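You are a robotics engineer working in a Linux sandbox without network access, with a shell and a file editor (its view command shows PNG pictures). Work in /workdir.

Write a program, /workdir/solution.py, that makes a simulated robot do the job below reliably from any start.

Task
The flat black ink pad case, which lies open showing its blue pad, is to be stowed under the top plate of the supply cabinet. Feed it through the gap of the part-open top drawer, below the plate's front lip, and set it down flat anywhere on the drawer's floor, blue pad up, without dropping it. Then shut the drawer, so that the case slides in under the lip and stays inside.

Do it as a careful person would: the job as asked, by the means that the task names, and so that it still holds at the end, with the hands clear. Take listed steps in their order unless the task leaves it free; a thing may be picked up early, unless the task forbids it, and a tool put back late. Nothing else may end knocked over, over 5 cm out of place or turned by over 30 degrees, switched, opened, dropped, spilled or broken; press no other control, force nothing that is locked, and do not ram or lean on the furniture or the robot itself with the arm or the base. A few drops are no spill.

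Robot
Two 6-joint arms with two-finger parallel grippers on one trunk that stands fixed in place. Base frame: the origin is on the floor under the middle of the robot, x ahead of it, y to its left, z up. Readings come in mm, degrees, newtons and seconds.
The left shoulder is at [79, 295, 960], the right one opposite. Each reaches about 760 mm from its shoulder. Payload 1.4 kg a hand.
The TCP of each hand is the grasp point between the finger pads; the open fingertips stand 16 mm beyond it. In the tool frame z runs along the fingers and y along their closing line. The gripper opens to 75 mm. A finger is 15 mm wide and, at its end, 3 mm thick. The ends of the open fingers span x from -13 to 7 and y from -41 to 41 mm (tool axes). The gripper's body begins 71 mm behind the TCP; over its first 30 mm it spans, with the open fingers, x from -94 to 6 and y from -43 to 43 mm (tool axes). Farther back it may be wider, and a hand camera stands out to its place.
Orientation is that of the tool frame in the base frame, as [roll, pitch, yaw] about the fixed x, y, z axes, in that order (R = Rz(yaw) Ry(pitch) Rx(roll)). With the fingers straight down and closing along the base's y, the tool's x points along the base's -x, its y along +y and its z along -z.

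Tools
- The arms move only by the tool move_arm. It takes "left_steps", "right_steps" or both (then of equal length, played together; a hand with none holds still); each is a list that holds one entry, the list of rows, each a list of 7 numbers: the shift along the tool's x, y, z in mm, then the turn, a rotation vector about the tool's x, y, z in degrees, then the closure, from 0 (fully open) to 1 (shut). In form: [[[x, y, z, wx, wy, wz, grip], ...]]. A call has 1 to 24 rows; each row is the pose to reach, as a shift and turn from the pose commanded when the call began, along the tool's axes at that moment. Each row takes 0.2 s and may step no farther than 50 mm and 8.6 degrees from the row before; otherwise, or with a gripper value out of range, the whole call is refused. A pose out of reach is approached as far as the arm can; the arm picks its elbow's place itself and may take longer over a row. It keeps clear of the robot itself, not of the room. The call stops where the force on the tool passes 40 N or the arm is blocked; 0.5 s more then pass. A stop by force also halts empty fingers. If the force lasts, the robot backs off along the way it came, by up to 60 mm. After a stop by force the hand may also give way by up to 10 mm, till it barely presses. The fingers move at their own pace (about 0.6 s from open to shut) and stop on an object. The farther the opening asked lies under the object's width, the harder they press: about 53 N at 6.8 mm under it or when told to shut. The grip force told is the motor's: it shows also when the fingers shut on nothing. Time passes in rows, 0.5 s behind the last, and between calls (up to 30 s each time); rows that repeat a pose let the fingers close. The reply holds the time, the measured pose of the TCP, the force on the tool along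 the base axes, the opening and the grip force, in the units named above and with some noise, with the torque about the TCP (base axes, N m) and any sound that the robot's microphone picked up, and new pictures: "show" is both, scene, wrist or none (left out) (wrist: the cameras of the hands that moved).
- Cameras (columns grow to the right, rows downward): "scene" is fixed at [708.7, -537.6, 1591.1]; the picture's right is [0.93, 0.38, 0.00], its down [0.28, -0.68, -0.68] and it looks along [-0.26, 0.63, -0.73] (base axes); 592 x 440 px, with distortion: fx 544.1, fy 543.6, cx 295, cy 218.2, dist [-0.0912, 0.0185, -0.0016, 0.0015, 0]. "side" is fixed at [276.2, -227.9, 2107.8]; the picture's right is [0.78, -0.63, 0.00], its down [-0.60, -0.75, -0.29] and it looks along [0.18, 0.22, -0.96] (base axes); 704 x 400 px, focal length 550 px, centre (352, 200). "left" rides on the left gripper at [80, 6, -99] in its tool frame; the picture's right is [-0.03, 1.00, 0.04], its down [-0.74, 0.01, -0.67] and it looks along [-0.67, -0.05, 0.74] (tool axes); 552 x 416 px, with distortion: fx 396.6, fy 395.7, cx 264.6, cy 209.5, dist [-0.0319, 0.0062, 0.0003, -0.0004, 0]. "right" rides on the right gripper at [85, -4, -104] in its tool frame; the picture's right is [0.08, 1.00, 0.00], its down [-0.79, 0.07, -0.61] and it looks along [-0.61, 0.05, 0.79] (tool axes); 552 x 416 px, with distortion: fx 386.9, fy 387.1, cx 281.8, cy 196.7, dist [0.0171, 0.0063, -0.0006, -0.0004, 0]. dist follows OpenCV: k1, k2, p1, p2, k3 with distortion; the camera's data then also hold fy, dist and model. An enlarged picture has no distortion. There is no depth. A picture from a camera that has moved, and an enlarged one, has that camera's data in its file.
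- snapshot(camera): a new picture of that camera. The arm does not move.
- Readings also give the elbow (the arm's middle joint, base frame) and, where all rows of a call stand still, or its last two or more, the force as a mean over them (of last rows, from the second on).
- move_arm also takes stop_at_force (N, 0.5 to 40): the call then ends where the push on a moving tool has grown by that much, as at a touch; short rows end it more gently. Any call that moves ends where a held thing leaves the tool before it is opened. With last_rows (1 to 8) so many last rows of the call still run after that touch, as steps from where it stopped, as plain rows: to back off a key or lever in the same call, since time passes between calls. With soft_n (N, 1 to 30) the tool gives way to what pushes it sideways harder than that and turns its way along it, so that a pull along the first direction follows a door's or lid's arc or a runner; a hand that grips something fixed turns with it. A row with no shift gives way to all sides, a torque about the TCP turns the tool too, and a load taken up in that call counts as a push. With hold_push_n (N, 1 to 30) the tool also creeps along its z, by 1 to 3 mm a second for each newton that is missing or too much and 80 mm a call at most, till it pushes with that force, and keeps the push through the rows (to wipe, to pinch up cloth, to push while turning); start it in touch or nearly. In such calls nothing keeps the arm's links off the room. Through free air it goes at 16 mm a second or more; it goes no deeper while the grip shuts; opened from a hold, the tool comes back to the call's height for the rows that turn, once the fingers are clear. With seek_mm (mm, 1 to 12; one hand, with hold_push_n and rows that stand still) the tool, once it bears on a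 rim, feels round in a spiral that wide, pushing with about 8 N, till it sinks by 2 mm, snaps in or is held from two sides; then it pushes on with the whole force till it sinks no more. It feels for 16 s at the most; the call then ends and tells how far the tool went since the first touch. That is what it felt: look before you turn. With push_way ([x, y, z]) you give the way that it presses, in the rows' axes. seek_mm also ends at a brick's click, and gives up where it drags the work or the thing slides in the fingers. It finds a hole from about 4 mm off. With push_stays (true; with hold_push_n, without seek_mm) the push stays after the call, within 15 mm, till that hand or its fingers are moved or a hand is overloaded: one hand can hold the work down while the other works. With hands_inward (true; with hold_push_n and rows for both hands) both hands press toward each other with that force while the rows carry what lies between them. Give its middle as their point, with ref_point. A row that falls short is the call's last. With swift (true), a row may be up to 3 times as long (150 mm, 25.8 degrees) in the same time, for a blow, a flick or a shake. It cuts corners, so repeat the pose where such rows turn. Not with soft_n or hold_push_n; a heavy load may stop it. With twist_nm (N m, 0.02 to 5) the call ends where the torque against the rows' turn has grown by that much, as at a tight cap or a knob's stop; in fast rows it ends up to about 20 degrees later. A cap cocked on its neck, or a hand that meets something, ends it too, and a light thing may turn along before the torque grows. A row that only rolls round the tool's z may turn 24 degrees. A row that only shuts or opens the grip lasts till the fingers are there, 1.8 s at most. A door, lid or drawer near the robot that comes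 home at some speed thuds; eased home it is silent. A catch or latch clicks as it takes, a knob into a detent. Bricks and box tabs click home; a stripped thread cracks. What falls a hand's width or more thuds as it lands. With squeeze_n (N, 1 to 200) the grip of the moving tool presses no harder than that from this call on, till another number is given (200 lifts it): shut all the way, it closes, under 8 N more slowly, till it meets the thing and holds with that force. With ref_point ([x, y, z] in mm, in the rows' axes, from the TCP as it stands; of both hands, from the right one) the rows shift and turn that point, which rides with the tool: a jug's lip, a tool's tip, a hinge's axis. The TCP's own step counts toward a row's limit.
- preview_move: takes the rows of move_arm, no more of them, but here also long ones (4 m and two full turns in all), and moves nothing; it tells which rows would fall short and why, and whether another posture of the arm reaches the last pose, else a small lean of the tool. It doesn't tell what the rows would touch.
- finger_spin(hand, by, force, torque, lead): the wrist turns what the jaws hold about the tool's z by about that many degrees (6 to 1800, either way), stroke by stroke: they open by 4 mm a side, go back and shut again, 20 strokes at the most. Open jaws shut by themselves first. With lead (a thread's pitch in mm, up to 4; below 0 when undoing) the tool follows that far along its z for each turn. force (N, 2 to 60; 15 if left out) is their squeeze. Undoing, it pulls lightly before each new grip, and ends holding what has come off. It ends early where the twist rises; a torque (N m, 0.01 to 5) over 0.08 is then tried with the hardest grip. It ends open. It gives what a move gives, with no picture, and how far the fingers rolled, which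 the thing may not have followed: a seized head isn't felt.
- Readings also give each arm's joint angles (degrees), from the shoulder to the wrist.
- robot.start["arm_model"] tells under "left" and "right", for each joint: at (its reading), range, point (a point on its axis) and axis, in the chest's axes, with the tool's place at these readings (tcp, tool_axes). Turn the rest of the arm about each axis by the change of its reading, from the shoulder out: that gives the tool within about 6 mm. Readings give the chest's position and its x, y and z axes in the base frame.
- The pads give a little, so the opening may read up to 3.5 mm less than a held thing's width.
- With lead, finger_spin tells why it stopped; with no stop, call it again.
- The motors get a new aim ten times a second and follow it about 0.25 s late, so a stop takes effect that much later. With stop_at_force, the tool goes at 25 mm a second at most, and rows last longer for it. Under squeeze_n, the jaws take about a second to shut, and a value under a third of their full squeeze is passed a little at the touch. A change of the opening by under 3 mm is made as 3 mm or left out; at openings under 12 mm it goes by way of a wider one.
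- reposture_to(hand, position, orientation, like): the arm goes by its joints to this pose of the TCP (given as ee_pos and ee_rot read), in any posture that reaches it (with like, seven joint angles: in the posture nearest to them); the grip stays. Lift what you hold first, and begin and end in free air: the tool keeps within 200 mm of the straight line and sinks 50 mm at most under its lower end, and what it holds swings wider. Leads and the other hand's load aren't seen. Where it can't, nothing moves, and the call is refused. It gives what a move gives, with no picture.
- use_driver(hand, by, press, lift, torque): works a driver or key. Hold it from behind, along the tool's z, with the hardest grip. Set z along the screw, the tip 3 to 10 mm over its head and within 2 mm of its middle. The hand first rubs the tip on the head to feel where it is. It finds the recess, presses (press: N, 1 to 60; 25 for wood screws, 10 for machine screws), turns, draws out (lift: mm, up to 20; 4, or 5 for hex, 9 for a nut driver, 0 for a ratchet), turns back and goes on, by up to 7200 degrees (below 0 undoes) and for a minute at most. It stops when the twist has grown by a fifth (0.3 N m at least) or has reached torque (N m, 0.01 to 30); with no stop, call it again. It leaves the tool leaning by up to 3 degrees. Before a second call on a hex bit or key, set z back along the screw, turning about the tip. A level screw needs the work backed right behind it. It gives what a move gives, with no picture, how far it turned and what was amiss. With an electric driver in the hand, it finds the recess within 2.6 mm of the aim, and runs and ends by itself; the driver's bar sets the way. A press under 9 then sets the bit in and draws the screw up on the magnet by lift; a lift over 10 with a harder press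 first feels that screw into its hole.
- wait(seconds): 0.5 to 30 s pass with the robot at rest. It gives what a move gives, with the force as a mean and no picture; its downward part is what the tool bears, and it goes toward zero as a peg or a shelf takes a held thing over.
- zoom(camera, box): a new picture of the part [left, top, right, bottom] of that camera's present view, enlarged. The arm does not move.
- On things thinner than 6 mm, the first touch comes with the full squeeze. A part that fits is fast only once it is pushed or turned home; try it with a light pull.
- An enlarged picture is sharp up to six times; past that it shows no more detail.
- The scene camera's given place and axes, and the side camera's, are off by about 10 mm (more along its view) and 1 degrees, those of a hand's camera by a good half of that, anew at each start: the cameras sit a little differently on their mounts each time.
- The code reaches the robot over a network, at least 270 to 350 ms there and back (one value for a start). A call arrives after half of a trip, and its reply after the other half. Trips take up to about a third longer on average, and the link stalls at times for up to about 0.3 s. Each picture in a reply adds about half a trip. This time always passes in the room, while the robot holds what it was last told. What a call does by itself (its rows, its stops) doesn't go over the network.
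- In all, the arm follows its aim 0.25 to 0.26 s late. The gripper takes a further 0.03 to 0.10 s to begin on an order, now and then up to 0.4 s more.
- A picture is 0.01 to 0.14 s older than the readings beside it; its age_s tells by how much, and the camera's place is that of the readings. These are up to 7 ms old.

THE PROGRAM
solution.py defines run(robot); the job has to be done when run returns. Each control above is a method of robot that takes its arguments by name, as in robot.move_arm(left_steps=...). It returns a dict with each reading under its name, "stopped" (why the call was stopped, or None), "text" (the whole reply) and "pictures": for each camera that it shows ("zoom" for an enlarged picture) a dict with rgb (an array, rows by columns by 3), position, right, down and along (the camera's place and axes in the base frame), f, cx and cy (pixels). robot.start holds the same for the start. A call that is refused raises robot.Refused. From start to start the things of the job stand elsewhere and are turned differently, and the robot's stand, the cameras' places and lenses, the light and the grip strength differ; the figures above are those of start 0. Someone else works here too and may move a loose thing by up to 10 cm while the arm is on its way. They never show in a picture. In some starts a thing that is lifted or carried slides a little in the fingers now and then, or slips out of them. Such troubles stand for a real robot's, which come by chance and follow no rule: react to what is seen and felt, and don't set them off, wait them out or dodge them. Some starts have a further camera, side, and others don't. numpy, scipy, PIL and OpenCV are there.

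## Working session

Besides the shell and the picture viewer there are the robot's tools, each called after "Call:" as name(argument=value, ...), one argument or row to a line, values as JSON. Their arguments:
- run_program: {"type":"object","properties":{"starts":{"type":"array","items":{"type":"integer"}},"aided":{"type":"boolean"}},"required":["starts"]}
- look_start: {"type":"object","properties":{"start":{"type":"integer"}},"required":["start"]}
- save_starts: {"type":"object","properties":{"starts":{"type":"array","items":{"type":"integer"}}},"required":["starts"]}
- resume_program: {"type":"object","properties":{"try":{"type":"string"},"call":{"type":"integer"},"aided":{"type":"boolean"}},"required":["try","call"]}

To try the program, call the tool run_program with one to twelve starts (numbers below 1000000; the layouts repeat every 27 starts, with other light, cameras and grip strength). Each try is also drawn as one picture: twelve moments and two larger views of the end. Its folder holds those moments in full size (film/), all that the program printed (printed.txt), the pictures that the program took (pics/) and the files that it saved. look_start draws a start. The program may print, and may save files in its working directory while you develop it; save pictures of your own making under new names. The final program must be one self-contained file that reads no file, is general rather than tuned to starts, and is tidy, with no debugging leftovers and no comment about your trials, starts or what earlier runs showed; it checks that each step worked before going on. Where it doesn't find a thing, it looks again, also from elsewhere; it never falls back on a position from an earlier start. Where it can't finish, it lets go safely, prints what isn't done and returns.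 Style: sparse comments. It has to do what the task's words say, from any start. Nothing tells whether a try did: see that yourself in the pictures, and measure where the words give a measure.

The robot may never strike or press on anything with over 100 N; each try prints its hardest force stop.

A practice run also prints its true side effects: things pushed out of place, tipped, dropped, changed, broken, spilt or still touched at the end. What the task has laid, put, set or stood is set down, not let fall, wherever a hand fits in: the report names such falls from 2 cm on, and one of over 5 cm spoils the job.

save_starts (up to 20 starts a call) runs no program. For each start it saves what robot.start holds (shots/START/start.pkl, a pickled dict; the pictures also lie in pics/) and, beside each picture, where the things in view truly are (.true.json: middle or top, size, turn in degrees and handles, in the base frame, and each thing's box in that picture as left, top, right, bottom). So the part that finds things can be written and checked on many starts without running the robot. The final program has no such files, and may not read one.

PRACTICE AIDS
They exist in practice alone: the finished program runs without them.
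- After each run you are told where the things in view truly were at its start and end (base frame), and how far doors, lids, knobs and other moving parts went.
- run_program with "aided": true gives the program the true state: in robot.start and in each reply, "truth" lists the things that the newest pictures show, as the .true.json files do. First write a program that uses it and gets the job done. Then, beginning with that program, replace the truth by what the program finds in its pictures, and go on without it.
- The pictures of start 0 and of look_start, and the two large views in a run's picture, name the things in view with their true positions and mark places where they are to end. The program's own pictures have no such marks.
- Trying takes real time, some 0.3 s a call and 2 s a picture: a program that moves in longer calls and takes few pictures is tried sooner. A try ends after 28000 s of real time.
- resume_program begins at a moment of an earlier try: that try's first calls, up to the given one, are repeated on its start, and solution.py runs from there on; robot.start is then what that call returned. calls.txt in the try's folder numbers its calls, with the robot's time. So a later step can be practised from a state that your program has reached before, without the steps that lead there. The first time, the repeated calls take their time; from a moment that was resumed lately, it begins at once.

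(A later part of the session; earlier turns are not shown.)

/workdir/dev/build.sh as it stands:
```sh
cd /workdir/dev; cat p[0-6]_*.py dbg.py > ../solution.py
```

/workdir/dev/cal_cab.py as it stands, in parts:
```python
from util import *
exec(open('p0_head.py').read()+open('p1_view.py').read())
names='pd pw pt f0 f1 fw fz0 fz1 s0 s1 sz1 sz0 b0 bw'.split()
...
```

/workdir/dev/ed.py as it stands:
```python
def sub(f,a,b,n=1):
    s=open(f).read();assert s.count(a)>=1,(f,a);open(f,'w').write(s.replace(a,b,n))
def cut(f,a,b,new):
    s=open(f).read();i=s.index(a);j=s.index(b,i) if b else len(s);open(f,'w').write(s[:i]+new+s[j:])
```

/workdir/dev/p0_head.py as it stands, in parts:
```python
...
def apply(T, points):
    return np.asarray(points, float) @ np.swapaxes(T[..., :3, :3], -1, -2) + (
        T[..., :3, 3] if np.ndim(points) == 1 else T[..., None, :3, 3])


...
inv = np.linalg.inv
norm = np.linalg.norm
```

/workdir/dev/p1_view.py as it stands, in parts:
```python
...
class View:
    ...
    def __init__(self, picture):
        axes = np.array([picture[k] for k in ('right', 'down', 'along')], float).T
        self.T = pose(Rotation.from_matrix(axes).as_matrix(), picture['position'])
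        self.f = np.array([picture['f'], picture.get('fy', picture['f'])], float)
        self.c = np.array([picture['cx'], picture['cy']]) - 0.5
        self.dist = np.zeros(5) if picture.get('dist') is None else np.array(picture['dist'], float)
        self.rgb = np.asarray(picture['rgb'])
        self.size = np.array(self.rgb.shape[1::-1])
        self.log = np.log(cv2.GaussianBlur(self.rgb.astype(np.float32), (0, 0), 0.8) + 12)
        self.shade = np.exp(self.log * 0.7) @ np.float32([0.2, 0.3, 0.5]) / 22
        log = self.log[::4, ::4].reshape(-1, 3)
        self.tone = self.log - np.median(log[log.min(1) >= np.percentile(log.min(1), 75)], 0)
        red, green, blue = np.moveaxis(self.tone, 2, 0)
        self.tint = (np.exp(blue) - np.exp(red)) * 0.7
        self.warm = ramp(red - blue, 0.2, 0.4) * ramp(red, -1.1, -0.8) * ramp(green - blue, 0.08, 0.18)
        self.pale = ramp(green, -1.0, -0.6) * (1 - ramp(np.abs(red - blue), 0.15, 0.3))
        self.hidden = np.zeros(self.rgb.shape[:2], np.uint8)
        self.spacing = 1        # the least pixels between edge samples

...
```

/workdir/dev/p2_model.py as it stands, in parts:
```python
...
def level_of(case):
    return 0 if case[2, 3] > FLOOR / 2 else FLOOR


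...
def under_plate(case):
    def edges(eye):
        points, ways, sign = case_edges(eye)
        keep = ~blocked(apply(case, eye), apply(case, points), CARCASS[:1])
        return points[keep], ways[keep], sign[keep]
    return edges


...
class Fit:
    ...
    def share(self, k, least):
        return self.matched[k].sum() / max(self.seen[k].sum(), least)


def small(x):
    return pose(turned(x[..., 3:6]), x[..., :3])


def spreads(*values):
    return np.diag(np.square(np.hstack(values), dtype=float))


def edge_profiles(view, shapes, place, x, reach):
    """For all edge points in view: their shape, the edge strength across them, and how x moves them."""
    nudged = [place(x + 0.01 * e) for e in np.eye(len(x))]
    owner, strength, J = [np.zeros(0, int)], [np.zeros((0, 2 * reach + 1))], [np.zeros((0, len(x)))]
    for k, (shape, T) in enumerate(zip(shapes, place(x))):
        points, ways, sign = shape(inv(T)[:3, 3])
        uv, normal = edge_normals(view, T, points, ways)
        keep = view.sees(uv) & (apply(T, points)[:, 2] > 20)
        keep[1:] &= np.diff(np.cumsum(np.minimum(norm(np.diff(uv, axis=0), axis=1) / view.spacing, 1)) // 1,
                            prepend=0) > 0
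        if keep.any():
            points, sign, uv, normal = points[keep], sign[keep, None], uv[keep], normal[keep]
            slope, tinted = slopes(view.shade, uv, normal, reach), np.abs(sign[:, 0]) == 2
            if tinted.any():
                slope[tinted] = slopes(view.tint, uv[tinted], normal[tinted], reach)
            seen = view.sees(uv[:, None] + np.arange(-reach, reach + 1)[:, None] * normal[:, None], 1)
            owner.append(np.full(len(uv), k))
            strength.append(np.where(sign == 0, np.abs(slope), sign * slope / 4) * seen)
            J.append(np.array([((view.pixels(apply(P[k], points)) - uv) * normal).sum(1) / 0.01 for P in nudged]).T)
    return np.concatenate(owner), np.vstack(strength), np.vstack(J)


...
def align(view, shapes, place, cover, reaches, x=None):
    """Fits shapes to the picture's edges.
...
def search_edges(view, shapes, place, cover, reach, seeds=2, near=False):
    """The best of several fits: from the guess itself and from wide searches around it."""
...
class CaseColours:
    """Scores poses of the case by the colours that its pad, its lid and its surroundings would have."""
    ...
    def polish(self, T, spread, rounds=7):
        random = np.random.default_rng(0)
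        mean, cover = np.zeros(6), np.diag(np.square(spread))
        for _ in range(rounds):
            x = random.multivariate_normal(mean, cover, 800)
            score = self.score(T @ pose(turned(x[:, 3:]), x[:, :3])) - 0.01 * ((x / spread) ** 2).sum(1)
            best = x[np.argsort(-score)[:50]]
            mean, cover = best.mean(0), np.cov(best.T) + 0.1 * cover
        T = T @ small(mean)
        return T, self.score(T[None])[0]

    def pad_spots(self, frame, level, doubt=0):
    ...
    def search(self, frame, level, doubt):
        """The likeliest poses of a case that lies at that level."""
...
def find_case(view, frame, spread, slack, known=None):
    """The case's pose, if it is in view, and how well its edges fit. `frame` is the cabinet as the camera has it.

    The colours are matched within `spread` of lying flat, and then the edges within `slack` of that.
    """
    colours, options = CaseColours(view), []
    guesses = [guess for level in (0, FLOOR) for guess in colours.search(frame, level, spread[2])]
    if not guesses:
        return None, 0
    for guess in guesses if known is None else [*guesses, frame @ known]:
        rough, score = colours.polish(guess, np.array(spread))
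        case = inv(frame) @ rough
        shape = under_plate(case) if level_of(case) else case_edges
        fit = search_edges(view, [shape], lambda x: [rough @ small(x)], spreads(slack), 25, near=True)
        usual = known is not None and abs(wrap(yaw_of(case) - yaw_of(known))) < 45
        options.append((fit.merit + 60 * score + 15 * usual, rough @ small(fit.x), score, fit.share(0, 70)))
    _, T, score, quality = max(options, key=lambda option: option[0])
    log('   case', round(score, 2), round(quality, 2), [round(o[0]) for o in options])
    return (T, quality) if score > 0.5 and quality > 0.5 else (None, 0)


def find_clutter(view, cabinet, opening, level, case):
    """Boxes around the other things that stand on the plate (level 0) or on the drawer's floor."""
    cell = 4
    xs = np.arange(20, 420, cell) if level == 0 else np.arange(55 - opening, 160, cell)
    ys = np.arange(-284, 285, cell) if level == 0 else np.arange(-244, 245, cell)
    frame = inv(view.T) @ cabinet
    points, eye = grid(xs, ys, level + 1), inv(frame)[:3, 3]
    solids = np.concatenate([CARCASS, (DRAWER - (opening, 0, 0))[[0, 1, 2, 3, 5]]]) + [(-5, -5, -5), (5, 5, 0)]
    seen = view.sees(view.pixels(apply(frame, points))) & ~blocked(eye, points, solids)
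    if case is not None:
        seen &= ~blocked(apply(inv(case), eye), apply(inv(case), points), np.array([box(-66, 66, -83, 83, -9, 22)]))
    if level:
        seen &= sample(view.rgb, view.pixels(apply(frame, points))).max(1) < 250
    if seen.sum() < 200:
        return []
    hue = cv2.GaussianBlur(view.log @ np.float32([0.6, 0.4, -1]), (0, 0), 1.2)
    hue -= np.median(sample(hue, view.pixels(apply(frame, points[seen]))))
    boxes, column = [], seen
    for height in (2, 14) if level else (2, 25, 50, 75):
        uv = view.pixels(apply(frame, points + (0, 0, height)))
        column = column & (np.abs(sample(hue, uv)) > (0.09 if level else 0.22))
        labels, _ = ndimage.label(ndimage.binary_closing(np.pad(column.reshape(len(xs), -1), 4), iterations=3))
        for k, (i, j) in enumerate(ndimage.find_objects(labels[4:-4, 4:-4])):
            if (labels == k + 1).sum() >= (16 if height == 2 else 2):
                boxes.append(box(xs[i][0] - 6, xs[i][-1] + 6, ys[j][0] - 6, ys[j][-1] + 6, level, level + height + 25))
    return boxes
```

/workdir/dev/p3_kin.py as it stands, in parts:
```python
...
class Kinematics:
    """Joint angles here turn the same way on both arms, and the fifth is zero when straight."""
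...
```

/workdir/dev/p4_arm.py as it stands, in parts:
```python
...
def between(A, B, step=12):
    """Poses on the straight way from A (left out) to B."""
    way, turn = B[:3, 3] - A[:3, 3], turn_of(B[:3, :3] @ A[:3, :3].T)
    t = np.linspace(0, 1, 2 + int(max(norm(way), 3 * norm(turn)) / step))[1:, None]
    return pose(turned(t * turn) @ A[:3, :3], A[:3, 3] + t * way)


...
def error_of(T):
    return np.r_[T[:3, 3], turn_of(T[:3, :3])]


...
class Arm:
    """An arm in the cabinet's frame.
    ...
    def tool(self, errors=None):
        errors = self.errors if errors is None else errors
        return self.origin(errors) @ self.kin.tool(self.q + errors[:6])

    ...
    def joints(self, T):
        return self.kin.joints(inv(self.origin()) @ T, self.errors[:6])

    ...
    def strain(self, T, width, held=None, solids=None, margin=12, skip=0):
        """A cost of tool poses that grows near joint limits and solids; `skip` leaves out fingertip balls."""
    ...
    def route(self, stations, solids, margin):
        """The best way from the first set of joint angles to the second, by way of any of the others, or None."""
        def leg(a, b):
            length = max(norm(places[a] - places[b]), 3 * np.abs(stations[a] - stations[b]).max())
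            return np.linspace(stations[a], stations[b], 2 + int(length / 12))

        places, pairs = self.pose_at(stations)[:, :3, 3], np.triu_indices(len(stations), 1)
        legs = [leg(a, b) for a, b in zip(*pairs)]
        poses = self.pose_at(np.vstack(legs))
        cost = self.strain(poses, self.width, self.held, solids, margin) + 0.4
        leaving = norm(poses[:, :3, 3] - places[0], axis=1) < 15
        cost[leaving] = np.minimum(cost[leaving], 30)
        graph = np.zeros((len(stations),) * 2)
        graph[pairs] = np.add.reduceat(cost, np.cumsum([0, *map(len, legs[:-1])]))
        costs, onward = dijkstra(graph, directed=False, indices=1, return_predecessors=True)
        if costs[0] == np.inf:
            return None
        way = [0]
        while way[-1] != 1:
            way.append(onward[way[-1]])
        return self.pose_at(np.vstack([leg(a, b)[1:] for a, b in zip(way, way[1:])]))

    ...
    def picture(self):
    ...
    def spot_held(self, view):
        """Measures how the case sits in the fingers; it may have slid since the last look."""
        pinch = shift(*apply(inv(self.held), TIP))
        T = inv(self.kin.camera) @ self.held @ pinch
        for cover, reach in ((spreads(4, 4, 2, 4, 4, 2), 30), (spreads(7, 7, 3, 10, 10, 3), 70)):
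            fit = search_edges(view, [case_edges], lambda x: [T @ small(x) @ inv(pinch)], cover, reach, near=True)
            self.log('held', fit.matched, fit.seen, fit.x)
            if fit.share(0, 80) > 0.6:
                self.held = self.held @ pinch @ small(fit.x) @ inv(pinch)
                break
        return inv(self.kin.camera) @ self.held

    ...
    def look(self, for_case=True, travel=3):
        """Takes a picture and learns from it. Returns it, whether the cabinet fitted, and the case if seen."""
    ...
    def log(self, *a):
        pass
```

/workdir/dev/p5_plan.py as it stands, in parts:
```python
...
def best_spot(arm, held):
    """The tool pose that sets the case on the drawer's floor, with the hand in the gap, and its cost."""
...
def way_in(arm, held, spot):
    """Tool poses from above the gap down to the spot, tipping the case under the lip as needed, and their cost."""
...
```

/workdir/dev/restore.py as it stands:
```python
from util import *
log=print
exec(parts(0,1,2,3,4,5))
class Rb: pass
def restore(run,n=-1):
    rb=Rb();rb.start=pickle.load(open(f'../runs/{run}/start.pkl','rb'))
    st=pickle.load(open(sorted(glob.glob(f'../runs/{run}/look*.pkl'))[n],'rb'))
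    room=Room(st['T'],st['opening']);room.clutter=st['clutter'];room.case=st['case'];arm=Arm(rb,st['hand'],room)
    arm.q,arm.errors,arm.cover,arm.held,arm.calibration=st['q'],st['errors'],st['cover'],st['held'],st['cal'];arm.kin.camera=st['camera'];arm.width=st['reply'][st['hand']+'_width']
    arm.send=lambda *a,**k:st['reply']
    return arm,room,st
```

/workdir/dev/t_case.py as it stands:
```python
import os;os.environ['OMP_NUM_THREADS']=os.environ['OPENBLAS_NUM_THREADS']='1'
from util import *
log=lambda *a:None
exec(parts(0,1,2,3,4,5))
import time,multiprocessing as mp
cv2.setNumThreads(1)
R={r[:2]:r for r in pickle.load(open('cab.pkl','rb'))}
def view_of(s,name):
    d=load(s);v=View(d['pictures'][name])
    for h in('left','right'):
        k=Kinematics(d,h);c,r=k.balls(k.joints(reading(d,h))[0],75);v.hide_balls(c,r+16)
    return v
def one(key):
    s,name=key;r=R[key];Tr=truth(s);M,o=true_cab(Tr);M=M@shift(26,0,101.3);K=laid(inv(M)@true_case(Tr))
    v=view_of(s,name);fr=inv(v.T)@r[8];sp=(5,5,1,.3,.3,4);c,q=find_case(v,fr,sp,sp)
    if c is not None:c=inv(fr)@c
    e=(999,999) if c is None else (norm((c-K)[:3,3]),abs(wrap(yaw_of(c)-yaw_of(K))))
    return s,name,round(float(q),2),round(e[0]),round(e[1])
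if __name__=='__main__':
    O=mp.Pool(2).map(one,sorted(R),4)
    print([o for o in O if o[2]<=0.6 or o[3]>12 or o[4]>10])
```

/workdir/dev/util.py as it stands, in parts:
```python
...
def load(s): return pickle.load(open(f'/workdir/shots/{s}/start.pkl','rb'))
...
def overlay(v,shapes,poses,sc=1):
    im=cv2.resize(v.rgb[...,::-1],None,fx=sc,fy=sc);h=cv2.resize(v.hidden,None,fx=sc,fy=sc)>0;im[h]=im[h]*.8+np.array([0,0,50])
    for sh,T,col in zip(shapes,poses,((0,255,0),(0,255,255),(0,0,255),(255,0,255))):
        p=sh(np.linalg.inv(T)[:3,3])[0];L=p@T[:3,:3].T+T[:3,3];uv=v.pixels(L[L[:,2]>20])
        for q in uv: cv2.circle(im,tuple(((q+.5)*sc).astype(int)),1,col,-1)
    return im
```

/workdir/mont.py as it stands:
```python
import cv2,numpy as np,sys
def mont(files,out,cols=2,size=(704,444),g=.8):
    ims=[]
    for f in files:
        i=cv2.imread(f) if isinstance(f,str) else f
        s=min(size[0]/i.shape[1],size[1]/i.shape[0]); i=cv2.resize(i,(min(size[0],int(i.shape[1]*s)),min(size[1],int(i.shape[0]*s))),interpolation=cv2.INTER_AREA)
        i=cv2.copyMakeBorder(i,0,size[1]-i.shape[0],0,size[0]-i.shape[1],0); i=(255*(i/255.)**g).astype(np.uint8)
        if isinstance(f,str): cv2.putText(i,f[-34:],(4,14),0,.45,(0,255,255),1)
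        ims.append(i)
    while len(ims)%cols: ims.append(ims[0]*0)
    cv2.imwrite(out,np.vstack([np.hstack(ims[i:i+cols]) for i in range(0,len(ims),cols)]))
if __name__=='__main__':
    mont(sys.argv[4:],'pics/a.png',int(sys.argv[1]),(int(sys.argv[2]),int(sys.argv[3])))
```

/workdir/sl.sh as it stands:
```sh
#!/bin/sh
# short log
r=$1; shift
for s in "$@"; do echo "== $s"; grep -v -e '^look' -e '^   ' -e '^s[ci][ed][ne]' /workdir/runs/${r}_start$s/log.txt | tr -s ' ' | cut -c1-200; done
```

```bash
cd /workdir && ./sl.sh 021 59 37 | grep -v -e '^grip' -e '^touch' -e '^push'; grep -B3 TROUBLE runs/021_start{59,21,54}/log.txt | cut -d/ -f2- | tr -s ' ' | cut -c1-120;  for s in 51 20 37 59; do echo == $s; tac runs/021_start$s/log.txt | sed '/^spot/q' | tac | sed '/^seen/q' | grep -v -e ^look -e '^   case'| tr -s ' '; done
```

```text
== 59
seen [ 93.1 242.3 -0.8] -134.02 tilt 0.62
plan left 3.2 [54. 24. 2.] 41 False
TROUBLE the case is no longer where it was
seen [137.9 172.7 -0.7] -133.75 tilt 0.04
plan left 3.3 [54. 24. 2.] 41 False
TROUBLE the case is no longer where it was
seen [137.9 178.3 4.3] -133.91 tilt 0.29
plan left 2.9 [54. 24. 2.] 41 False
spot [ -65.2 -25. -132.1] 0.93 1.32 30.0
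down [135.8 173.9 3.3] 0.92 [0.4 0.7 2.8]
TROUBLE there is no free way for the arm
seen [137.9 171.6 -0.7] -133.36 tilt 0.23
plan left 2.9 [54. 24. 2.] 41 False
TROUBLE the case is no longer where it was
seen [138.4 176.3 4.9] -133.66 tilt 0.4
plan left 2.8 [54. 24. 2.] 41 False
spot [ -65.2 -25. -132.1] 1.2 1.24 25.0
down [138.3 166.9 2.4] 0.28 [ 1.1 -2.4 4.9]
TROUBLE there is no free way for the arm
seen [140.7 164.9 -0.3] -132.67 tilt 0.24
plan left 2.8 [54. 24. 2.] 41 False
spot [ -65.2 -25. -135.5] 0.88 1.14 35.0
down [ -8. -10.7 -127.7] 0.5 [-0.8 3.7 4.9]
seen [ -10.6 -3.6 -145.3] 176.21 tilt 1.74
opening 4.0
end time 233.3 calls 113
== 37
seen [83.3 78.5 2. ] -130.3 tilt 0.33
plan left 9.4 [54. 24. 2.] 60 True
drags [np.float64(1.972659821965024), np.float64(16.404520996565918)]
drag [-37.4 19.9 5.3] 40 [ -8.3 141.5 0. ] (array([-11.8, 50. , 58.9, 30.5, 9.2, 83.8]), np.float64(22.011591125395544))
dragged [ 1.9 1.8 -4. ] [ 2.3 -4. 5.6]
seen [ 67.3 212. -1.7] -122.55 tilt 0.32
plan left 6.5 [54. 24. 2.] 36 False
spot [ -70.3 25. -133.2] 3.05 inf 0.0
down [ 64.1 212.5 1. ] 0.66 [ 1.8 -4.2 3.1]
TROUBLE the case, held like this, does not fit through the gap
seen [ 68.5 206.4 -2.8] -121.56 tilt 0.84
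plan left 6.2 [54. 24. 2.] 41 False
spot [ -62.2 0. -131.8] 2.01 5.51 10.0
down [ -6.2 19.4 -133.9] 0.44 [ 4.4 -13.1 -0.1]
seen [ -3.5 19.3 -138.7] 172.7 tilt 0.26
opening 1.68
end time 185.2 calls 92
021_start59/log.txt-look 2 call 12
021_start59/log.txt- case 1.51 0.97 [208, 169, 46]
021_start59/log.txt- cabinet [67 0] [67 0] [-1.3 0.1 0.2 -0. 0.1 -0.1 0. ] 0.1 
021_start59/log.txt:TROUBLE the case is no longer where it was
--
021_start59/log.txt-look 4 call 18
021_start59/log.txt- case 1.25 0.58 [120, 60, 20, 114]
021_start59/log.txt- cabinet [37 0] [37 0] [ 0.2 -4.6 3.3 -0.9 -0.2 0. 0. ] 2.7 
021_start59/log.txt:TROUBLE the case is no longer where it was
--
021_start59/log.txt- cabinet [35 0] [35 0] [ 0. -0.1 0.3 -0. 0. 0. 0. ] 0.0 
021_start59/log.txt-spot [ -65.2 -25. -132.1] 0.93 1.32 30.0
021_start59/log.txt-down [135.8 173.9 3.3] 0.92 [0.4 0.7 2.8]
021_start59/log.txt:TROUBLE there is no free way for the arm
--
021_start59/log.txt-look 9 call 40
021_start59/log.txt- case 1.25 0.6 [121, 74, 15, 109]
021_start59/log.txt- cabinet [38 0] [38 0] [-0.1 -4.7 3.3 -0.9 -0.1 0. 0. ] 2.7 
021_start59/log.txt:TROUBLE the case is no longer where it was
--
021_start59/log.txt- cabinet [36 0] [36 0] [ 0. -0.1 0.2 -0. -0. -0. 0. ] 0.0 
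021_start59/log.txt-spot [ -65.2 -25. -132.1] 1.2 1.24 25.0
021_start59/log.txt-down [138.3 166.9 2.4] 0.28 [ 1.1 -2.4 4.9]
021_start59/log.txt:TROUBLE there is no free way for the arm
--
021_start21/log.txt-look 5 call 33
021_start21/log.txt- case 0.45 0.91 [57, 2, 23, 99]
021_start21/log.txt- cabinet [ 42 147] [ 74 151] [-1.7 -2.4 5.3 0.4 -0.3 0.7 -0.4] 4.8 
021_start21/log.txt:TROUBLE the case is no longer where it was
--
021_start54/log.txt-look 2 call 12
021_start54/log.txt- case 0.53 0.33 [61, 38, 26, -14]
021_start54/log.txt- cabinet [196 20] [198 21] [ 3.7 -6.6 1.5 -0.5 -0.1 -0.2 0. ] 5.1 
021_start54/log.txt:TROUBLE the case is no longer where it was
== 51
spot [ -61.4 -0. -131.8] 1.46 2.69 20.0
 held [94] [100] [ 0.1 -0.8 -0.5 -0.1 0.1 0.2]
 cabinet [ 3 17] [ 3 19] [-3.6 -0.6 1.4 -0.1 -0. -0.2 1.1] 0.6 
 held [98] [99] [ 0. -0.7 -0.2 -0. 0.1 0.1]
 cabinet [35 19] [39 19] [-2.6 -2.1 0.5 -0.3 -0. -0.3 -0.7] 0.5 
 held [87] [100] [ 0.1 -0.4 -0.1 -0. 0.2 0.1]
 cabinet [71 75] [74 84] [-0.4 1.5 1.3 0.1 -0.6 0.4 1.3] 2.9 
 held [79] [100] [-0.1 0.1 -0. -0. 0.1 -0. ]
 cabinet [18 18] [27 18] [ 0.1 0.2 -1. 0.2 0.1 0. 0. ] 0.1 
down [ -8.1 -32. -136.2] 1.26 [-3.6 6.2 3.1]
 cabinet [118 80] [118 86] [-1.2 -0.3 -2.7 0.1 0.3 -0.1 -0.9] 0.5 
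seen [ -7.2 -32.3 -139.6] -7.27 tilt 0.61
== 20
spot [ -64.4 0. -132.3] 0.97 1.3 25.0
 held [90] [119] [-0.4 -0.4 0. -0.1 -0. 0.1]
 cabinet [39 0] [40 0] [-2.4 -2.8 0.9 -0.3 -0. -0.2 0. ] 0.6 
 held [86] [120] [ 0.1 0.1 -0. 0.1 -0.1 -0. ]
 cabinet [34 0] [41 0] [ 1.8 1.2 -0.7 0.2 0.1 0.2 0. ] 0.5 
 held [80] [119] [ 0.5 -0.3 0.2 0.1 -0.4 -0.8]
 cabinet [63 82] [67 82] [-1. 0.4 -0.6 0.1 0.2 0.2 1.4] 0.5 
 held [106] [120] [-0.4 -0. -0.1 -0. 0.3 0.8]
 cabinet [26 12] [42 12] [ 2.2 -1.4 0.7 -0.2 -0.1 0.3 0. ] 1.3 
down [ -6.1 16.6 -135.8] 1.66 [-0.3 -2.3 1.5]
 cabinet [108 102] [113 102] [ 3.4 -0.5 -4.6 0.4 -0.5 -0.2 -3.6] 3.7 
seen [ -3.4 15.1 -133.6] 173.03 tilt 1.15
== 37
spot [ -62.2 0. -131.8] 2.01 5.51 10.0
 held [73] [87] [-0.4 -3.4 0.6 -0.5 0.1 -0.3]
 cabinet [0 0] [0 0] [0. 0. 0. 0. 0. 0. 0.] 0.0 
 held [72] [87] [-0.1 -0.5 0.1 -0. 0. -0. ]
 cabinet [0 0] [0 0] [0. 0. 0. 0. 0. 0. 0.] 0.0 
 held [71] [89] [ 0. -0.4 0.1 0.2 -0.2 -0.1]
 cabinet [55 67] [62 67] [-1.6 1.3 1.2 0.3 0.3 0.3 2.2] 1.7 
 held [78] [89] [-0.1 0.1 -0.1 0.1 -0.1 0.1]
 cabinet [41 15] [48 15] [ 0.5 -0.2 0.2 -0.1 -0. -0.1 -0. ] 0.1 
down [ -6.2 19.4 -133.9] 0.44 [ 4.4 -13.1 -0.1]
 cabinet [166 136] [166 164] [-1.2 0.1 -2.8 0.2 0. -0.4 -2.7] 1.3 
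seen [ -3.5 19.3 -138.7] 172.7 tilt 0.26
== 59
spot [ -65.2 -25. -135.5] 0.88 1.14 35.0
 held [62] [102] [-1.7 -1.9 -2.6 -5.6 -0.1 -1.1]
 cabinet [21 41] [22 41] [ 0.8 -3.5 7. -1.1 -0.1 -0. 0.3] 1.8 
 held [61] [101] [ 0.5 -0.1 -0.1 -0. 0.1 -0.3]
 cabinet [41 0] [46 0] [ 1.3 1.4 0.1 0.2 -0.1 0.4 0. ] 1.5 
 held [60] [101] [ 0.3 -0. 0. 0. -0.1 -0.2]
 held [60] [101] [ 0.8 -0. 0. 0. -0.1 -0.5]
 cabinet [53 76] [60 77] [-4.1 1.2 2.4 0.7 0.3 0.1 -0. ] 5.0 
 held [61] [101] [ 0.3 -0.3 0. 0. -0. -0.2]
 cabinet [46 27] [54 29] [ 4.2 -0.5 -1.9 0.3 0. 0.1 -2.1] 4.3 
down [ -8. -10.7 -127.7] 0.5 [-0.8 3.7 4.9]
 cabinet [86 87] [86 96] [-0.3 2.1 -0.2 0.4 -0. -0.5 1.3] 1.4 
seen [ -10.6 -3.6 -145.3] 176.21 tilt 1.74
```

```bash
cd /workdir && grep -n -e ^look -e ^spot runs/021_start37/log.txt | tail -9 | tr '\n' ';'; python3 mont.py 3 460 346 runs/021_start59/look{04,06,16}.jpg runs/021_start21/look05.jpg runs/021_start54/look02.jpg runs/021_start37/look12.jpg; cd dev; python3 - <<'E'
from restore import *
for r in sorted(glob.glob('../runs/02[01]*'))+sorted(glob.glob('../runs/018*')):
    st=pickle.load(open(r+'/look03.pkl','rb'));d=pickle.load(open(r+'/start.pkl','rb'));print(r[8:],round(st['cal'],2),error_of(inv(Kinematics(d,st['hand']).camera)@st['camera']))
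arm,room,st=restore('021_start59',7);arm.look();sp,c=best_spot(arm,arm.held);w,n=way_in(arm,arm.held,sp)
print(arm.q,arm.joints(w[0]),arm.strain(between(arm.tool(),w[0]),2,arm.held),arm.joints(between(arm.tool(),w[0]))[1])
E
```

```text
40:look 7 call 48;45:look 8 call 54;48:spot [ -62.2    0.  -131.8] 2.01 5.51 10.0;49:look 9 call 56;52:look 10 call 61;55:look 11 call 65;58:look 12 call 71;62:look 13 call 81;68:look 14 call 91;020_start18 0.83 [ 4.5 -1.9 -5.  -0.   0.1 -0.1]
020_start21 0.97 [ 0.7 -3.1  6.4 -0.   0.1  0.2]
020_start54 0.86 [ 0.1  1.3 -0.3  0.1  0.1  0.1]
021_start20 0.89 [-0.4  2.7  0.2  0.1 -0.3 -0.7]
021_start21 0.97 [ 0.8 -3.1  6.4 -0.   0.1  0.2]
021_start37 1.0 [ 0.7  1.9  1.5 -0.3  0.1  0.2]
021_start51 0.99 [-10.7   2.3  -1.1   0.   -0.1  -0.1]
021_start54 0.86 [-0.   1.4 -0.3  0.2  0.2  0.1]
021_start59 0.86 [-1.2  1.  -5.2  0.   0.1 -0.2]
018_start1 0.97 [-1.2 -1.   7.1 -0.   0.   0.2]
018_start2 0.93 [-2.2 -2.5 -2.4 -0.   0.  -0.1]
018_start3 0.97 [-1.4  5.5 -2.5 -0.1  0.1  0.3]
018_start4 1.0 [-1.4 -5.3  3.   0.1 -0.  -0.4]
018_start5 0.97 [  1.6   2.8 -17.4  -0.1  -0.    0.2]
018_start6 0.93 [ 1.1  4.6 -7.3 -0.1  0.1  0.4]
[-26.2  36.8  76.3  25.2 -15.5 -17.7] (array([-43.8,  57.8,  41.7,  30.8,  30.1, -12.1]), np.float64(8.280620446499313)) [inf inf inf inf inf inf inf inf inf inf inf inf inf inf inf inf inf inf inf inf 1.1 0.1 0.  0.  0.1 0.3] [45.2 45.2 45.1 44.8 44.4 43.9 43.3 42.6 41.7 40.8 39.7 38.5 37.2 35.7 34.2 32.5 30.6 28.7 26.6 24.4 22.1 19.6 17.  14.2 11.3  8.3]
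```

View /workdir/pics/a.png

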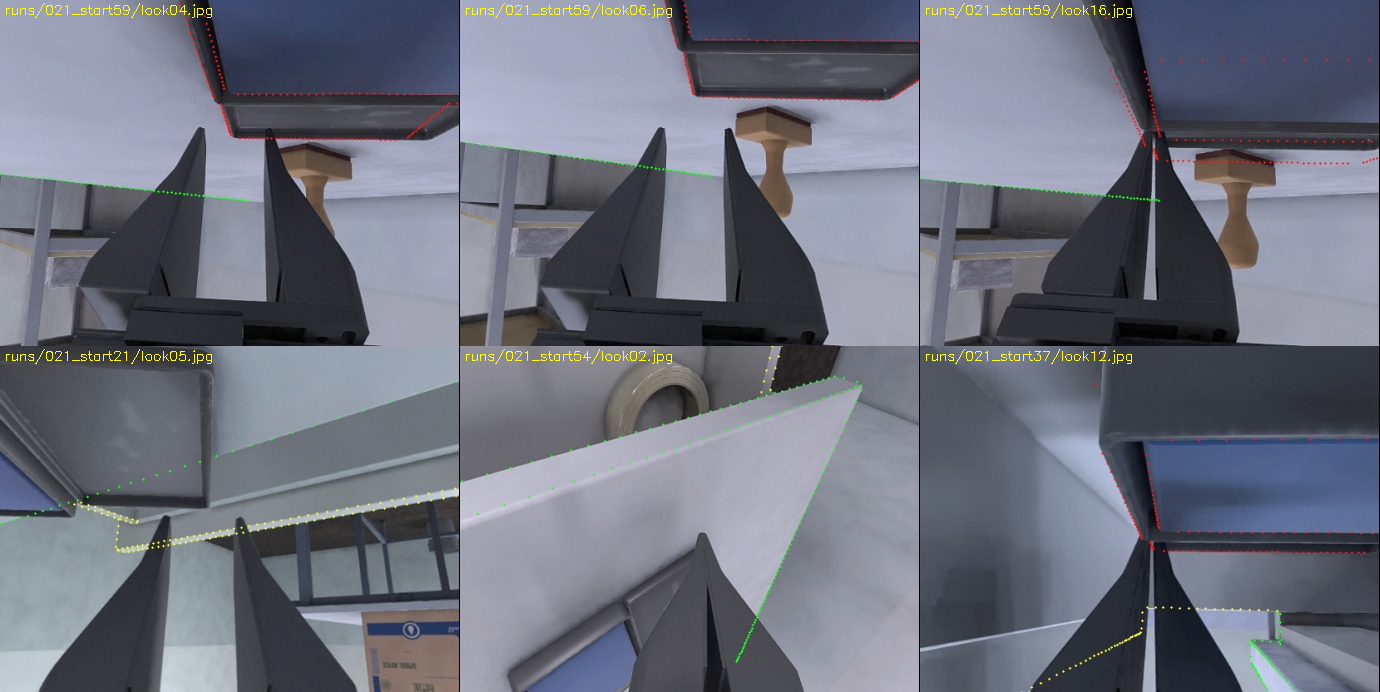

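```bash
cd /workdir/dev && python3 - <<'E'
from restore import *
ims=[]
for n in(4,16):
    arm,room,st=restore('021_start59',n);v=arm.picture()
    T=inv(v.T)@room.case if arm.held is None else inv(arm.kin.camera)@arm.held
    rng=np.random.default_rng(0);F=[]
    for i in range(40):
        x0=rng.normal(size=6)*[4,5,3,4,3,2];F.append(align(v,[case_edges],lambda x:[T@small(x)],spreads(8,8,8,8,8,3),(30,18,10,6,4,3),x0))
    F.sort(key=lambda f:-f.merit)
    for f in F[:4]:print(n,f.matched,f.seen,f.x)
    ims+=[overlay(v,[case_edges],[T]),overlay(v,[case_edges],[T@small(F[0].x)])]
cv2.imwrite('../pics/a.png',np.vstack([np.hstack(ims[:2])[:230],np.hstack(ims[2:])[:230]]))
E
```

```text
4 [65] [95] [ 0.5 -0.5  3.4  0.4  0.1  0.2]
4 [65] [95] [ 0.5 -0.5  3.4  0.4  0.1  0.2]
4 [65] [95] [ 0.5 -0.5  3.4  0.4  0.1  0.2]
4 [65] [95] [ 0.5 -0.5  3.4  0.4  0.1  0.2]
16 [49] [100] [ 1.9 -1.9 -6.2 -0.9  0.2  0. ]
16 [49] [100] [ 1.9 -1.9 -6.2 -0.9  0.2  0. ]
16 [49] [100] [ 1.9 -1.9 -6.2 -0.9  0.2  0. ]
16 [49] [100] [ 1.9 -1.9 -6.2 -0.9  0.2  0. ]
```

View /workdir/pics/a.png

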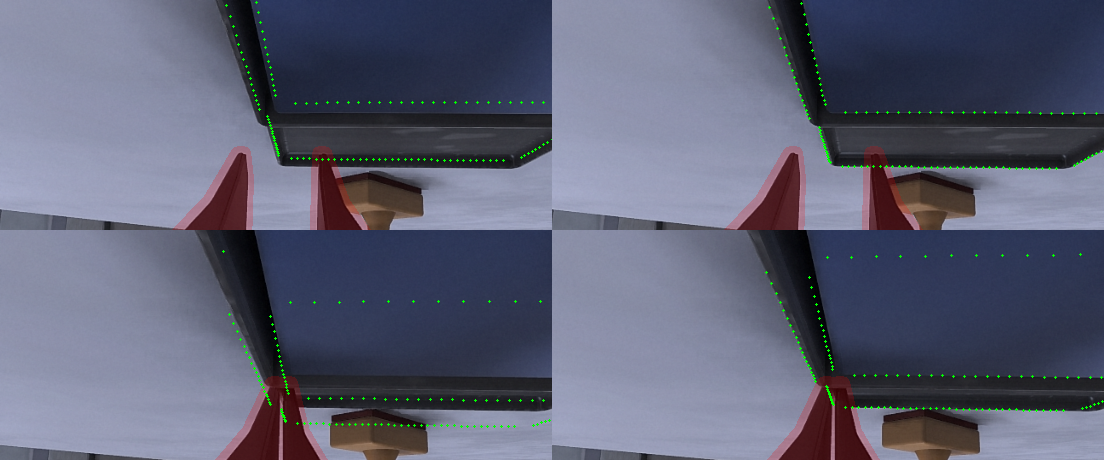

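```bash
cd /workdir/dev && python3 - <<'E'
from ed import *
sub('p1_view.py',"np.exp(red)) * 0.7","np.exp(red)) * 1.5")
f='p2_model.py'
sub(f,"(apply(T, points)[:, 2] > 20)","(apply(T, points)[:, 2] > 40)")
cut(f,"    colours, options = CaseColours(view), []","def find_clutter",'''    colours, options = CaseColours(view), []
    guesses = [(colours.polish(guess, np.array(spread)), 0)
               for level in (0, FLOOR) for guess in colours.search(frame, level, spread[2])]
    for guess, bonus in guesses if known is None else [*guesses, (frame @ known, 12)]:
        case = inv(frame) @ guess
        shape = under_plate(case) if level_of(case) else case_edges
        fit = search_edges(view, [shape], lambda x: [guess @ small(x)], spreads(slack), 25, near=True)
        T = guess @ small(fit.x)
        score = colours.score(T[None])[0]
        options.append((fit.merit + 60 * score + bonus, T, score, fit.share(0, 70)))
    _, T, score, quality = max(options, key=lambda option: option[0], default=(0, None, 0, 0))
    log('   case', round(score, 2), round(quality, 2), [round(o[0]) for o in options])
    return (T, quality) if score > 0 and quality > 0.5 and quality + 0.4 * score > 0.85 else (None, 0)


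''')
sub(f,"""        T = T @ small(mean)
        return T, self.score(T[None])[0]
""","""        return T @ small(mean)
""")
sub('p4_arm.py',"""        leaving = norm(poses[:, :3, 3] - places[0], axis=1) < 15
""","""        leaving = norm((poses[:, :3, 3] - places[0]) * (1, 1, places[0, 2] < 0), axis=1) < 15
""")
sub('p4_arm.py',"if fit.share(0, 80) > 0.6:","if fit.share(0, 80) > 0.55:")
E
cat > t_looks.py <<'E'
import os;os.environ['OMP_NUM_THREADS']=os.environ['OPENBLAS_NUM_THREADS']='1'
import restore as r
from restore import *
import multiprocessing as mp
cv2.setNumThreads(1)
def one(a):
    run,n=a;L=[];r.log=lambda *a:L.append(a);Arm.log=lambda s,*a:L.append(a)
    arm,room,st=restore(run,n)
    if st['a'][:1]==(False,):return None
    h=arm.held;v,ok,c=arm.look()
    if h is not None:
        l=[l for l in L if l[0]=='held'][-1];return run,n,'held',round(float(l[1][0]/max(l[2][0],80)),2),l[3].round(0)
    l=L[0];return run,n,'case',l[2],l[1],l[3],None if c is None or room.case is None else error_of(inv(room.case)@c).round(0)
if __name__=='__main__':
    A=[(d[8:],n) for p in sys.argv[1:] for d in sorted(glob.glob(f'../runs/{p}*')) for n in range(len(glob.glob(d+'/look*.pkl')))]
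    O=[o for o in mp.Pool(2).map(one,A,2) if o]
    for k in('held','case'):print(k,np.percentile([o[3]*100 for o in O if o[2]==k],[0,5,25,50]))
    for o in O:
        if o[3]<.75 or o[2]=='case' and(o[6] is None or abs(o[6]).max()>12):print(*o)
E
time python3 t_looks.py 019_start5 020 021; python3 t_case.py
```

```text
held [59.  62.1 74.  91. ]
case [34.  82.4 92.  95. ]
020_start18 4 case 0.91 1.34 [158, 68, 29, -21] [25. 35.  0. -0.  0. 22.]
020_start18 6 held 0.7 [ 1. -4. -2. -1.  0. -0.]
020_start18 7 held 0.71 [ 1. -4. -2. -1.  1. -0.]
020_start18 16 case 1.0 1.29 [-36, -38, 152, 130, 47, 163] [  0. -20.  -1.   0.  -1.   1.]
020_start21 4 case 0.92 1.46 [154, 51, 117] [35. -7. -0. -1.  1. 12.]
020_start21 6 held 0.65 [-1.  1. -3.  1.  2.  1.]
020_start21 7 held 0.72 [ 1.  0. -0. -1.  0. -0.]
020_start21 8 held 0.74 [ 0. -0. -0. -0. -0. -0.]
020_start21 9 held 0.74 [ 0. -0. -0. -0. -0.  0.]
020_start21 10 held 0.74 [ 0. -0. -0. -0. -0.  0.]
020_start21 11 held 0.69 [-0.  0. -0. -0.  0. -0.]
020_start54 4 case 0.97 1.54 [166, 81, 47, 165] [ 3. 23.  1.  0.  1.  4.]
021_start21 3 case 0.9 0.96 [118, 68, 134] [-20.   2.  -2.   1.   1.  -2.]
021_start21 4 case 0.9 1.37 [153, 42, 82] [25.  6.  1. -1.  0. 20.]
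021_start21 9 held 0.62 [-1.  1. -3.  1.  1.  1.]
021_start21 10 held 0.72 [-1. -0. -1. -0. -1. -0.]
021_start21 11 held 0.72 [ 0. -0. -0. -0. -0. -0.]
021_start21 12 held 0.71 [ 0. -0. -0. -0. -0. -0.]
021_start21 13 held 0.71 [ 0. -0. -0. -0. -0. -0.]
021_start21 14 held 0.68 [ 0.  0. -0. -0.  0.  0.]
021_start54 2 case 0.34 0.24 [30, 24, 16, -103] None
021_start54 3 case 0.89 1.53 [169, 122] None
021_start59 2 case 0.97 1.23 [174, 166, -13] [18. 79.  0.  0. -0. -0.]
021_start59 4 case 0.77 1.14 [120, 64, 20, 118] [ 0. 23. -3.  2.  1.  1.]
021_start59 5 case 1.0 1.26 [166, 135, 163] [ -5. -28.   4.  -0.   0.  -1.]
021_start59 10 case 0.95 1.31 [161, 139, 163] [ -4. -31.   5.  -0.  -0.  -2.]
021_start59 16 held 0.63 [ 1. -6. -6. -1. -0.  0.]
021_start59 18 held 0.6 [ 0. -0. -0. -0.  0. -0.]
021_start59 19 held 0.59 [ 0. -0.  0.  0. -0. -0.]
021_start59 20 held 0.6 [ 0. -0.  0.  0. -0. -0.]
[(3, 'side', 0.0, 999, 999), (5, 'side', 0.0, 999, 999), (30, 'scene', 0.0, 999, 999), (32, 'scene', 0.0, 999, 999), (32, 'side', 0.0, 999, 999), (43, 'side', 0.0, 999, 999), (79, 'side', 0.0, 999, 999), (99, 'side', 1.0, 13, 0)]
real	1m34.488s
user	3m2.094s
sys	0m3.466s
```

```bash
cd /workdir/dev && sed -i 's/(frame @ known, 12)/(frame @ known, 25)/' p2_model.py && sh build.sh
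```

```text
(no output)
```

Call:
run_program(
  starts=[19,40,41,38,97,32,27,8],
)

```text
start 19: the program ran to its end; ended at 370 s after 178 calls; force stops 0; side effects: none; picture: runs/022_start19/film.png
truly, at the start (base frame, mm): ink pad middle [685.0, 21.0, 908.0], turned 75.0 degrees; top supply cabinet drawer inside top [735.0, -161.0, 762.0], turned -87.0 degrees; top supply cabinet drawer middle [669.0, -164.0, 780.0], slid to 175.1 (shut 0.0, open 475.0)
truly, at the end (base frame, mm): ink pad middle [809.0, -145.0, 770.0], turned 169.0 degrees; top supply cabinet drawer middle [844.0, -156.0, 780.0], slid to 0.2 (shut 0.0, open 475.0)
truly, parts that move: top supply cabinet drawer slides from 0 (shut) to 475 (open) mm: 175.1 at the start, -0 to 175.1 on the way, 0.2 at the end; second supply cabinet drawer slides from 0 (shut) to 475 (open) mm: 0 at the start, 0 to 0 on the way, 0 at the end; notebook cover turns from 0 (shut) to 185 (open) degrees: -0 at the start, -0 to -0 on the way, -0 at the end; notebook cover turns from 0 (shut) to 185 (open) degrees: -0 at the start, -0 to -0 on the way, -0 at the end; notebook cover turns from 0 (shut) to 185 (open) degrees: -0 at the start, -0 to -0 on the way, -0 at the end; third supply cabinet drawer slides from 0 (shut) to 475 (open) mm: 0 at the start, 0 to 0 on the way, 0 at the end
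Trying again: the case is no longer where it was
Trying again: the case is no longer where it was
Trying again: the case is no longer where it was

start 40: the program ran to its end; ended at 218 s after 103 calls; force stops 0; side effects: none; picture: runs/022_start40/film.png
truly, at the start (base frame, mm): ink pad middle [640.0, 735.0, 904.0], turned -6.0 degrees; top supply cabinet drawer inside top [663.0, 553.0, 758.0], turned -84.0 degrees; top supply cabinet drawer middle [598.0, 546.0, 777.0], slid to 185.0 (shut 0.0, open 475.0)
truly, at the end (base frame, mm): ink pad middle [726.0, 612.0, 766.0], turned 7.0 degrees; top supply cabinet drawer middle [781.0, 566.0, 777.0], slid to -0.0 (shut 0.0, open 475.0)
truly, parts that move: top supply cabinet drawer slides from 0 (shut) to 475 (open) mm: 185 at the start, -0 to 185 on the way, -0 at the end; second supply cabinet drawer slides from 0 (shut) to 475 (open) mm: 0 at the start, 0 to 0 on the way, 0 at the end; third supply cabinet drawer slides from 0 (shut) to 475 (open) mm: 0 at the start, 0 to 0 on the way, 0 at the end
Trying again: the case is no longer where it was

start 41: the program crashed; ended at 10 s after 4 calls; force stops 0; side effects: none; picture: runs/022_start41/film.png
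truly, at the start (base frame, mm): ink pad middle [735.0, 175.0, 899.0], turned -25.0 degrees; top supply cabinet drawer inside top [697.0, 148.0, 753.0], turned -135.0 degrees; top supply cabinet drawer middle [650.0, 195.0, 772.0], slid to 219.8 (shut 0.0, open 475.0)
truly, at the end (base frame, mm): ink pad middle [735.0, 175.0, 899.0], turned -25.0 degrees; top supply cabinet drawer inside top [697.0, 148.0, 753.0], turned -135.0 degrees; top supply cabinet drawer middle [650.0, 195.0, 772.0], slid to 219.8 (shut 0.0, open 475.0)
truly, parts that move: top supply cabinet drawer slides from 0 (shut) to 475 (open) mm: 219.8 at the start, 219.8 to 219.8 on the way, 219.8 at the end
Trying again: there is no free way for the arm
Trying again: there is no free way for the arm
Trying again: there is no free way for the arm
Trying again: there is no free way for the arm
Trying again: there is no free way for the arm
Trying again: there is no free way for the arm
Trying again: there is no free way for the arm
Trying again: there is no free way for the arm
Trying again: there is no free way for the arm
Trying again: there is no free way for the arm
Trying again: there is no free way for the arm
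Trying again: there is no free way for the arm
Trying again: there is no free way for the arm
Trying again: there is no free way for the arm
The case is not stowed and the drawer is not shut: the case does not lie flat in the drawer.
Traceback (most recent call last):
  File "solution.py", line 1558, in run
    log('end time', _last[0]['time'], 'calls', _calls[0])
                    ~~~~~~~~^^^^^^^^
KeyError: 'time'

start 38: the program ran to its end; ended at 173 s after 77 calls; force stops 0; side effects: none; picture: runs/022_start38/film.png
truly, at the start (base frame, mm): ink pad middle [821.0, -455.0, 903.0], turned 11.0 degrees; top supply cabinet drawer inside top [648.0, -463.0, 757.0], turned -177.0 degrees; top supply cabinet drawer middle [644.0, -397.0, 776.0], slid to 206.2 (shut 0.0, open 475.0); rubber stamp middle [661.0, -630.0, 934.0], turned -87.0 degrees
truly, at the end (base frame, mm): ink pad middle [658.0, -591.0, 765.0], turned 4.0 degrees; top supply cabinet drawer middle [656.0, -603.0, 776.0], slid to -0.0 (shut 0.0, open 475.0); rubber stamp middle [661.0, -630.0, 934.0], turned -87.0 degrees
truly, parts that move: top supply cabinet drawer slides from 0 (shut) to 475 (open) mm: 206.2 at the start, -0 to 206.2 on the way, -0 at the end; second supply cabinet drawer slides from 0 (shut) to 475 (open) mm: 0 at the start, 0 to 0 on the way, 0 at the end; third supply cabinet drawer slides from 0 (shut) to 475 (open) mm: 0 at the start, 0 to 0 on the way, 0 at the end

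start 97: the program ran to its end; ended at 123 s after 59 calls; force stops 0; side effects: none; picture: runs/022_start97/film.png
truly, at the start (base frame, mm): ink pad middle [703.0, 182.0, 916.0], turned 38.0 degrees; top supply cabinet drawer inside top [758.0, 154.0, 770.0], turned -41.0 degrees; top supply cabinet drawer middle [715.0, 104.0, 789.0], slid to 185.0 (shut 0.0, open 475.0); roll of clear tape middle [631.0, 190.0, 782.0], turned 31.0 degrees
truly, at the end (base frame, mm): ink pad middle [574.0, 293.0, 916.0], turned 42.0 degrees; top supply cabinet drawer middle [715.0, 104.0, 789.0], slid to 185.0 (shut 0.0, open 475.0); roll of clear tape middle [631.0, 190.0, 782.0], turned 31.0 degrees
truly, parts that move: top supply cabinet drawer slides from 0 (shut) to 475 (open) mm: 185 at the start, 185 to 185 on the way, 185 at the end; second supply cabinet drawer slides from 0 (shut) to 475 (open) mm: 0 at the start, 0 to 0 on the way, 0 at the end
Trying again: the case is no longer where it was
The case is not stowed and the drawer is not shut: the case is out of reach.

start 32: the program ran to its end; ended at 120 s after 52 calls; force stops 0; side effects: none; picture: runs/022_start32/film.png
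truly, at the start (base frame, mm): ink pad middle [476.0, 168.0, 903.0], turned -93.0 degrees; top supply cabinet drawer inside top [657.0, 1.0, 757.0], turned -49.0 degrees; top supply cabinet drawer middle [606.0, -42.0, 776.0], slid to 162.4 (shut 0.0, open 475.0); roll of clear tape middle [534.0, 113.0, 769.0], turned 81.0 degrees
truly, at the end (base frame, mm): ink pad middle [673.0, 38.0, 765.0], turned -146.0 degrees; top supply cabinet drawer middle [730.0, 64.0, 776.0], slid to 0.2 (shut 0.0, open 475.0)
truly, parts that move: top supply cabinet drawer slides from 0 (shut) to 475 (open) mm: 162.4 at the start, 0 to 162.4 on the way, 0.2 at the end; second supply cabinet drawer slides from 0 (shut) to 475 (open) mm: 0 at the start, 0 to 0 on the way, 0 at the end; third supply cabinet drawer slides from 0 (shut) to 475 (open) mm: 0 at the start, 0 to 0 on the way, 0 at the end

start 27: the program ran to its end; ended at 121 s after 59 calls; force stops 0; side effects: none; picture: runs/022_start27/film.png
truly, at the start (base frame, mm): ink pad middle [645.0, 187.0, 905.0], turned 49.0 degrees; top supply cabinet drawer middle [675.0, 103.0, 778.0], slid to 185.0 (shut 0.0, open 475.0); roll of clear tape middle [556.0, 257.0, 771.0], turned 115.0 degrees; binding coil middle [608.0, 264.0, 620.0], turned 47.0 degrees
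truly, at the end (base frame, mm): ink pad middle [789.0, 193.0, 767.0], turned 45.0 degrees; top supply cabinet drawer middle [806.0, 233.0, 778.0], slid to -0.0 (shut 0.0, open 475.0)
truly, parts that move: top supply cabinet drawer slides from 0 (shut) to 475 (open) mm: 185 at the start, -0 to 185 on the way, -0 at the end; second supply cabinet drawer slides from 0 (shut) to 475 (open) mm: 0 at the start, 0 to 0 on the way, 0 at the end; third supply cabinet drawer slides from 0 (shut) to 475 (open) mm: 0 at the start, 0 to 0 on the way, 0 at the end

start 8: the program ran to its end; ended at 165 s after 79 calls; force stops 0; side effects: none; picture: runs/022_start8/film.png
truly, at the start (base frame, mm): ink pad middle [655.0, 211.0, 903.0], turned 127.0 degrees; top supply cabinet drawer inside top [799.0, 102.0, 758.0], turned -46.0 degrees; top supply cabinet drawer middle [752.0, 55.0, 776.0], slid to 185.0 (shut 0.0, open 475.0)
truly, at the end (base frame, mm): ink pad middle [745.0, 254.0, 766.0], turned 43.0 degrees; top supply cabinet drawer middle [885.0, 184.0, 776.0], slid to -0.0 (shut 0.0, open 475.0)
truly, parts that move: top supply cabinet drawer slides from 0 (shut) to 475 (open) mm: 185 at the start, -0 to 185 on the way, -0 at the end; second supply cabinet drawer slides from 0 (shut) to 475 (open) mm: 0 at the start, 0 to 0 on the way, 0 at the end; third supply cabinet drawer slides from 0 (shut) to 475 (open) mm: 0 at the start, 0 to 0 on the way, 0 at the end
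```

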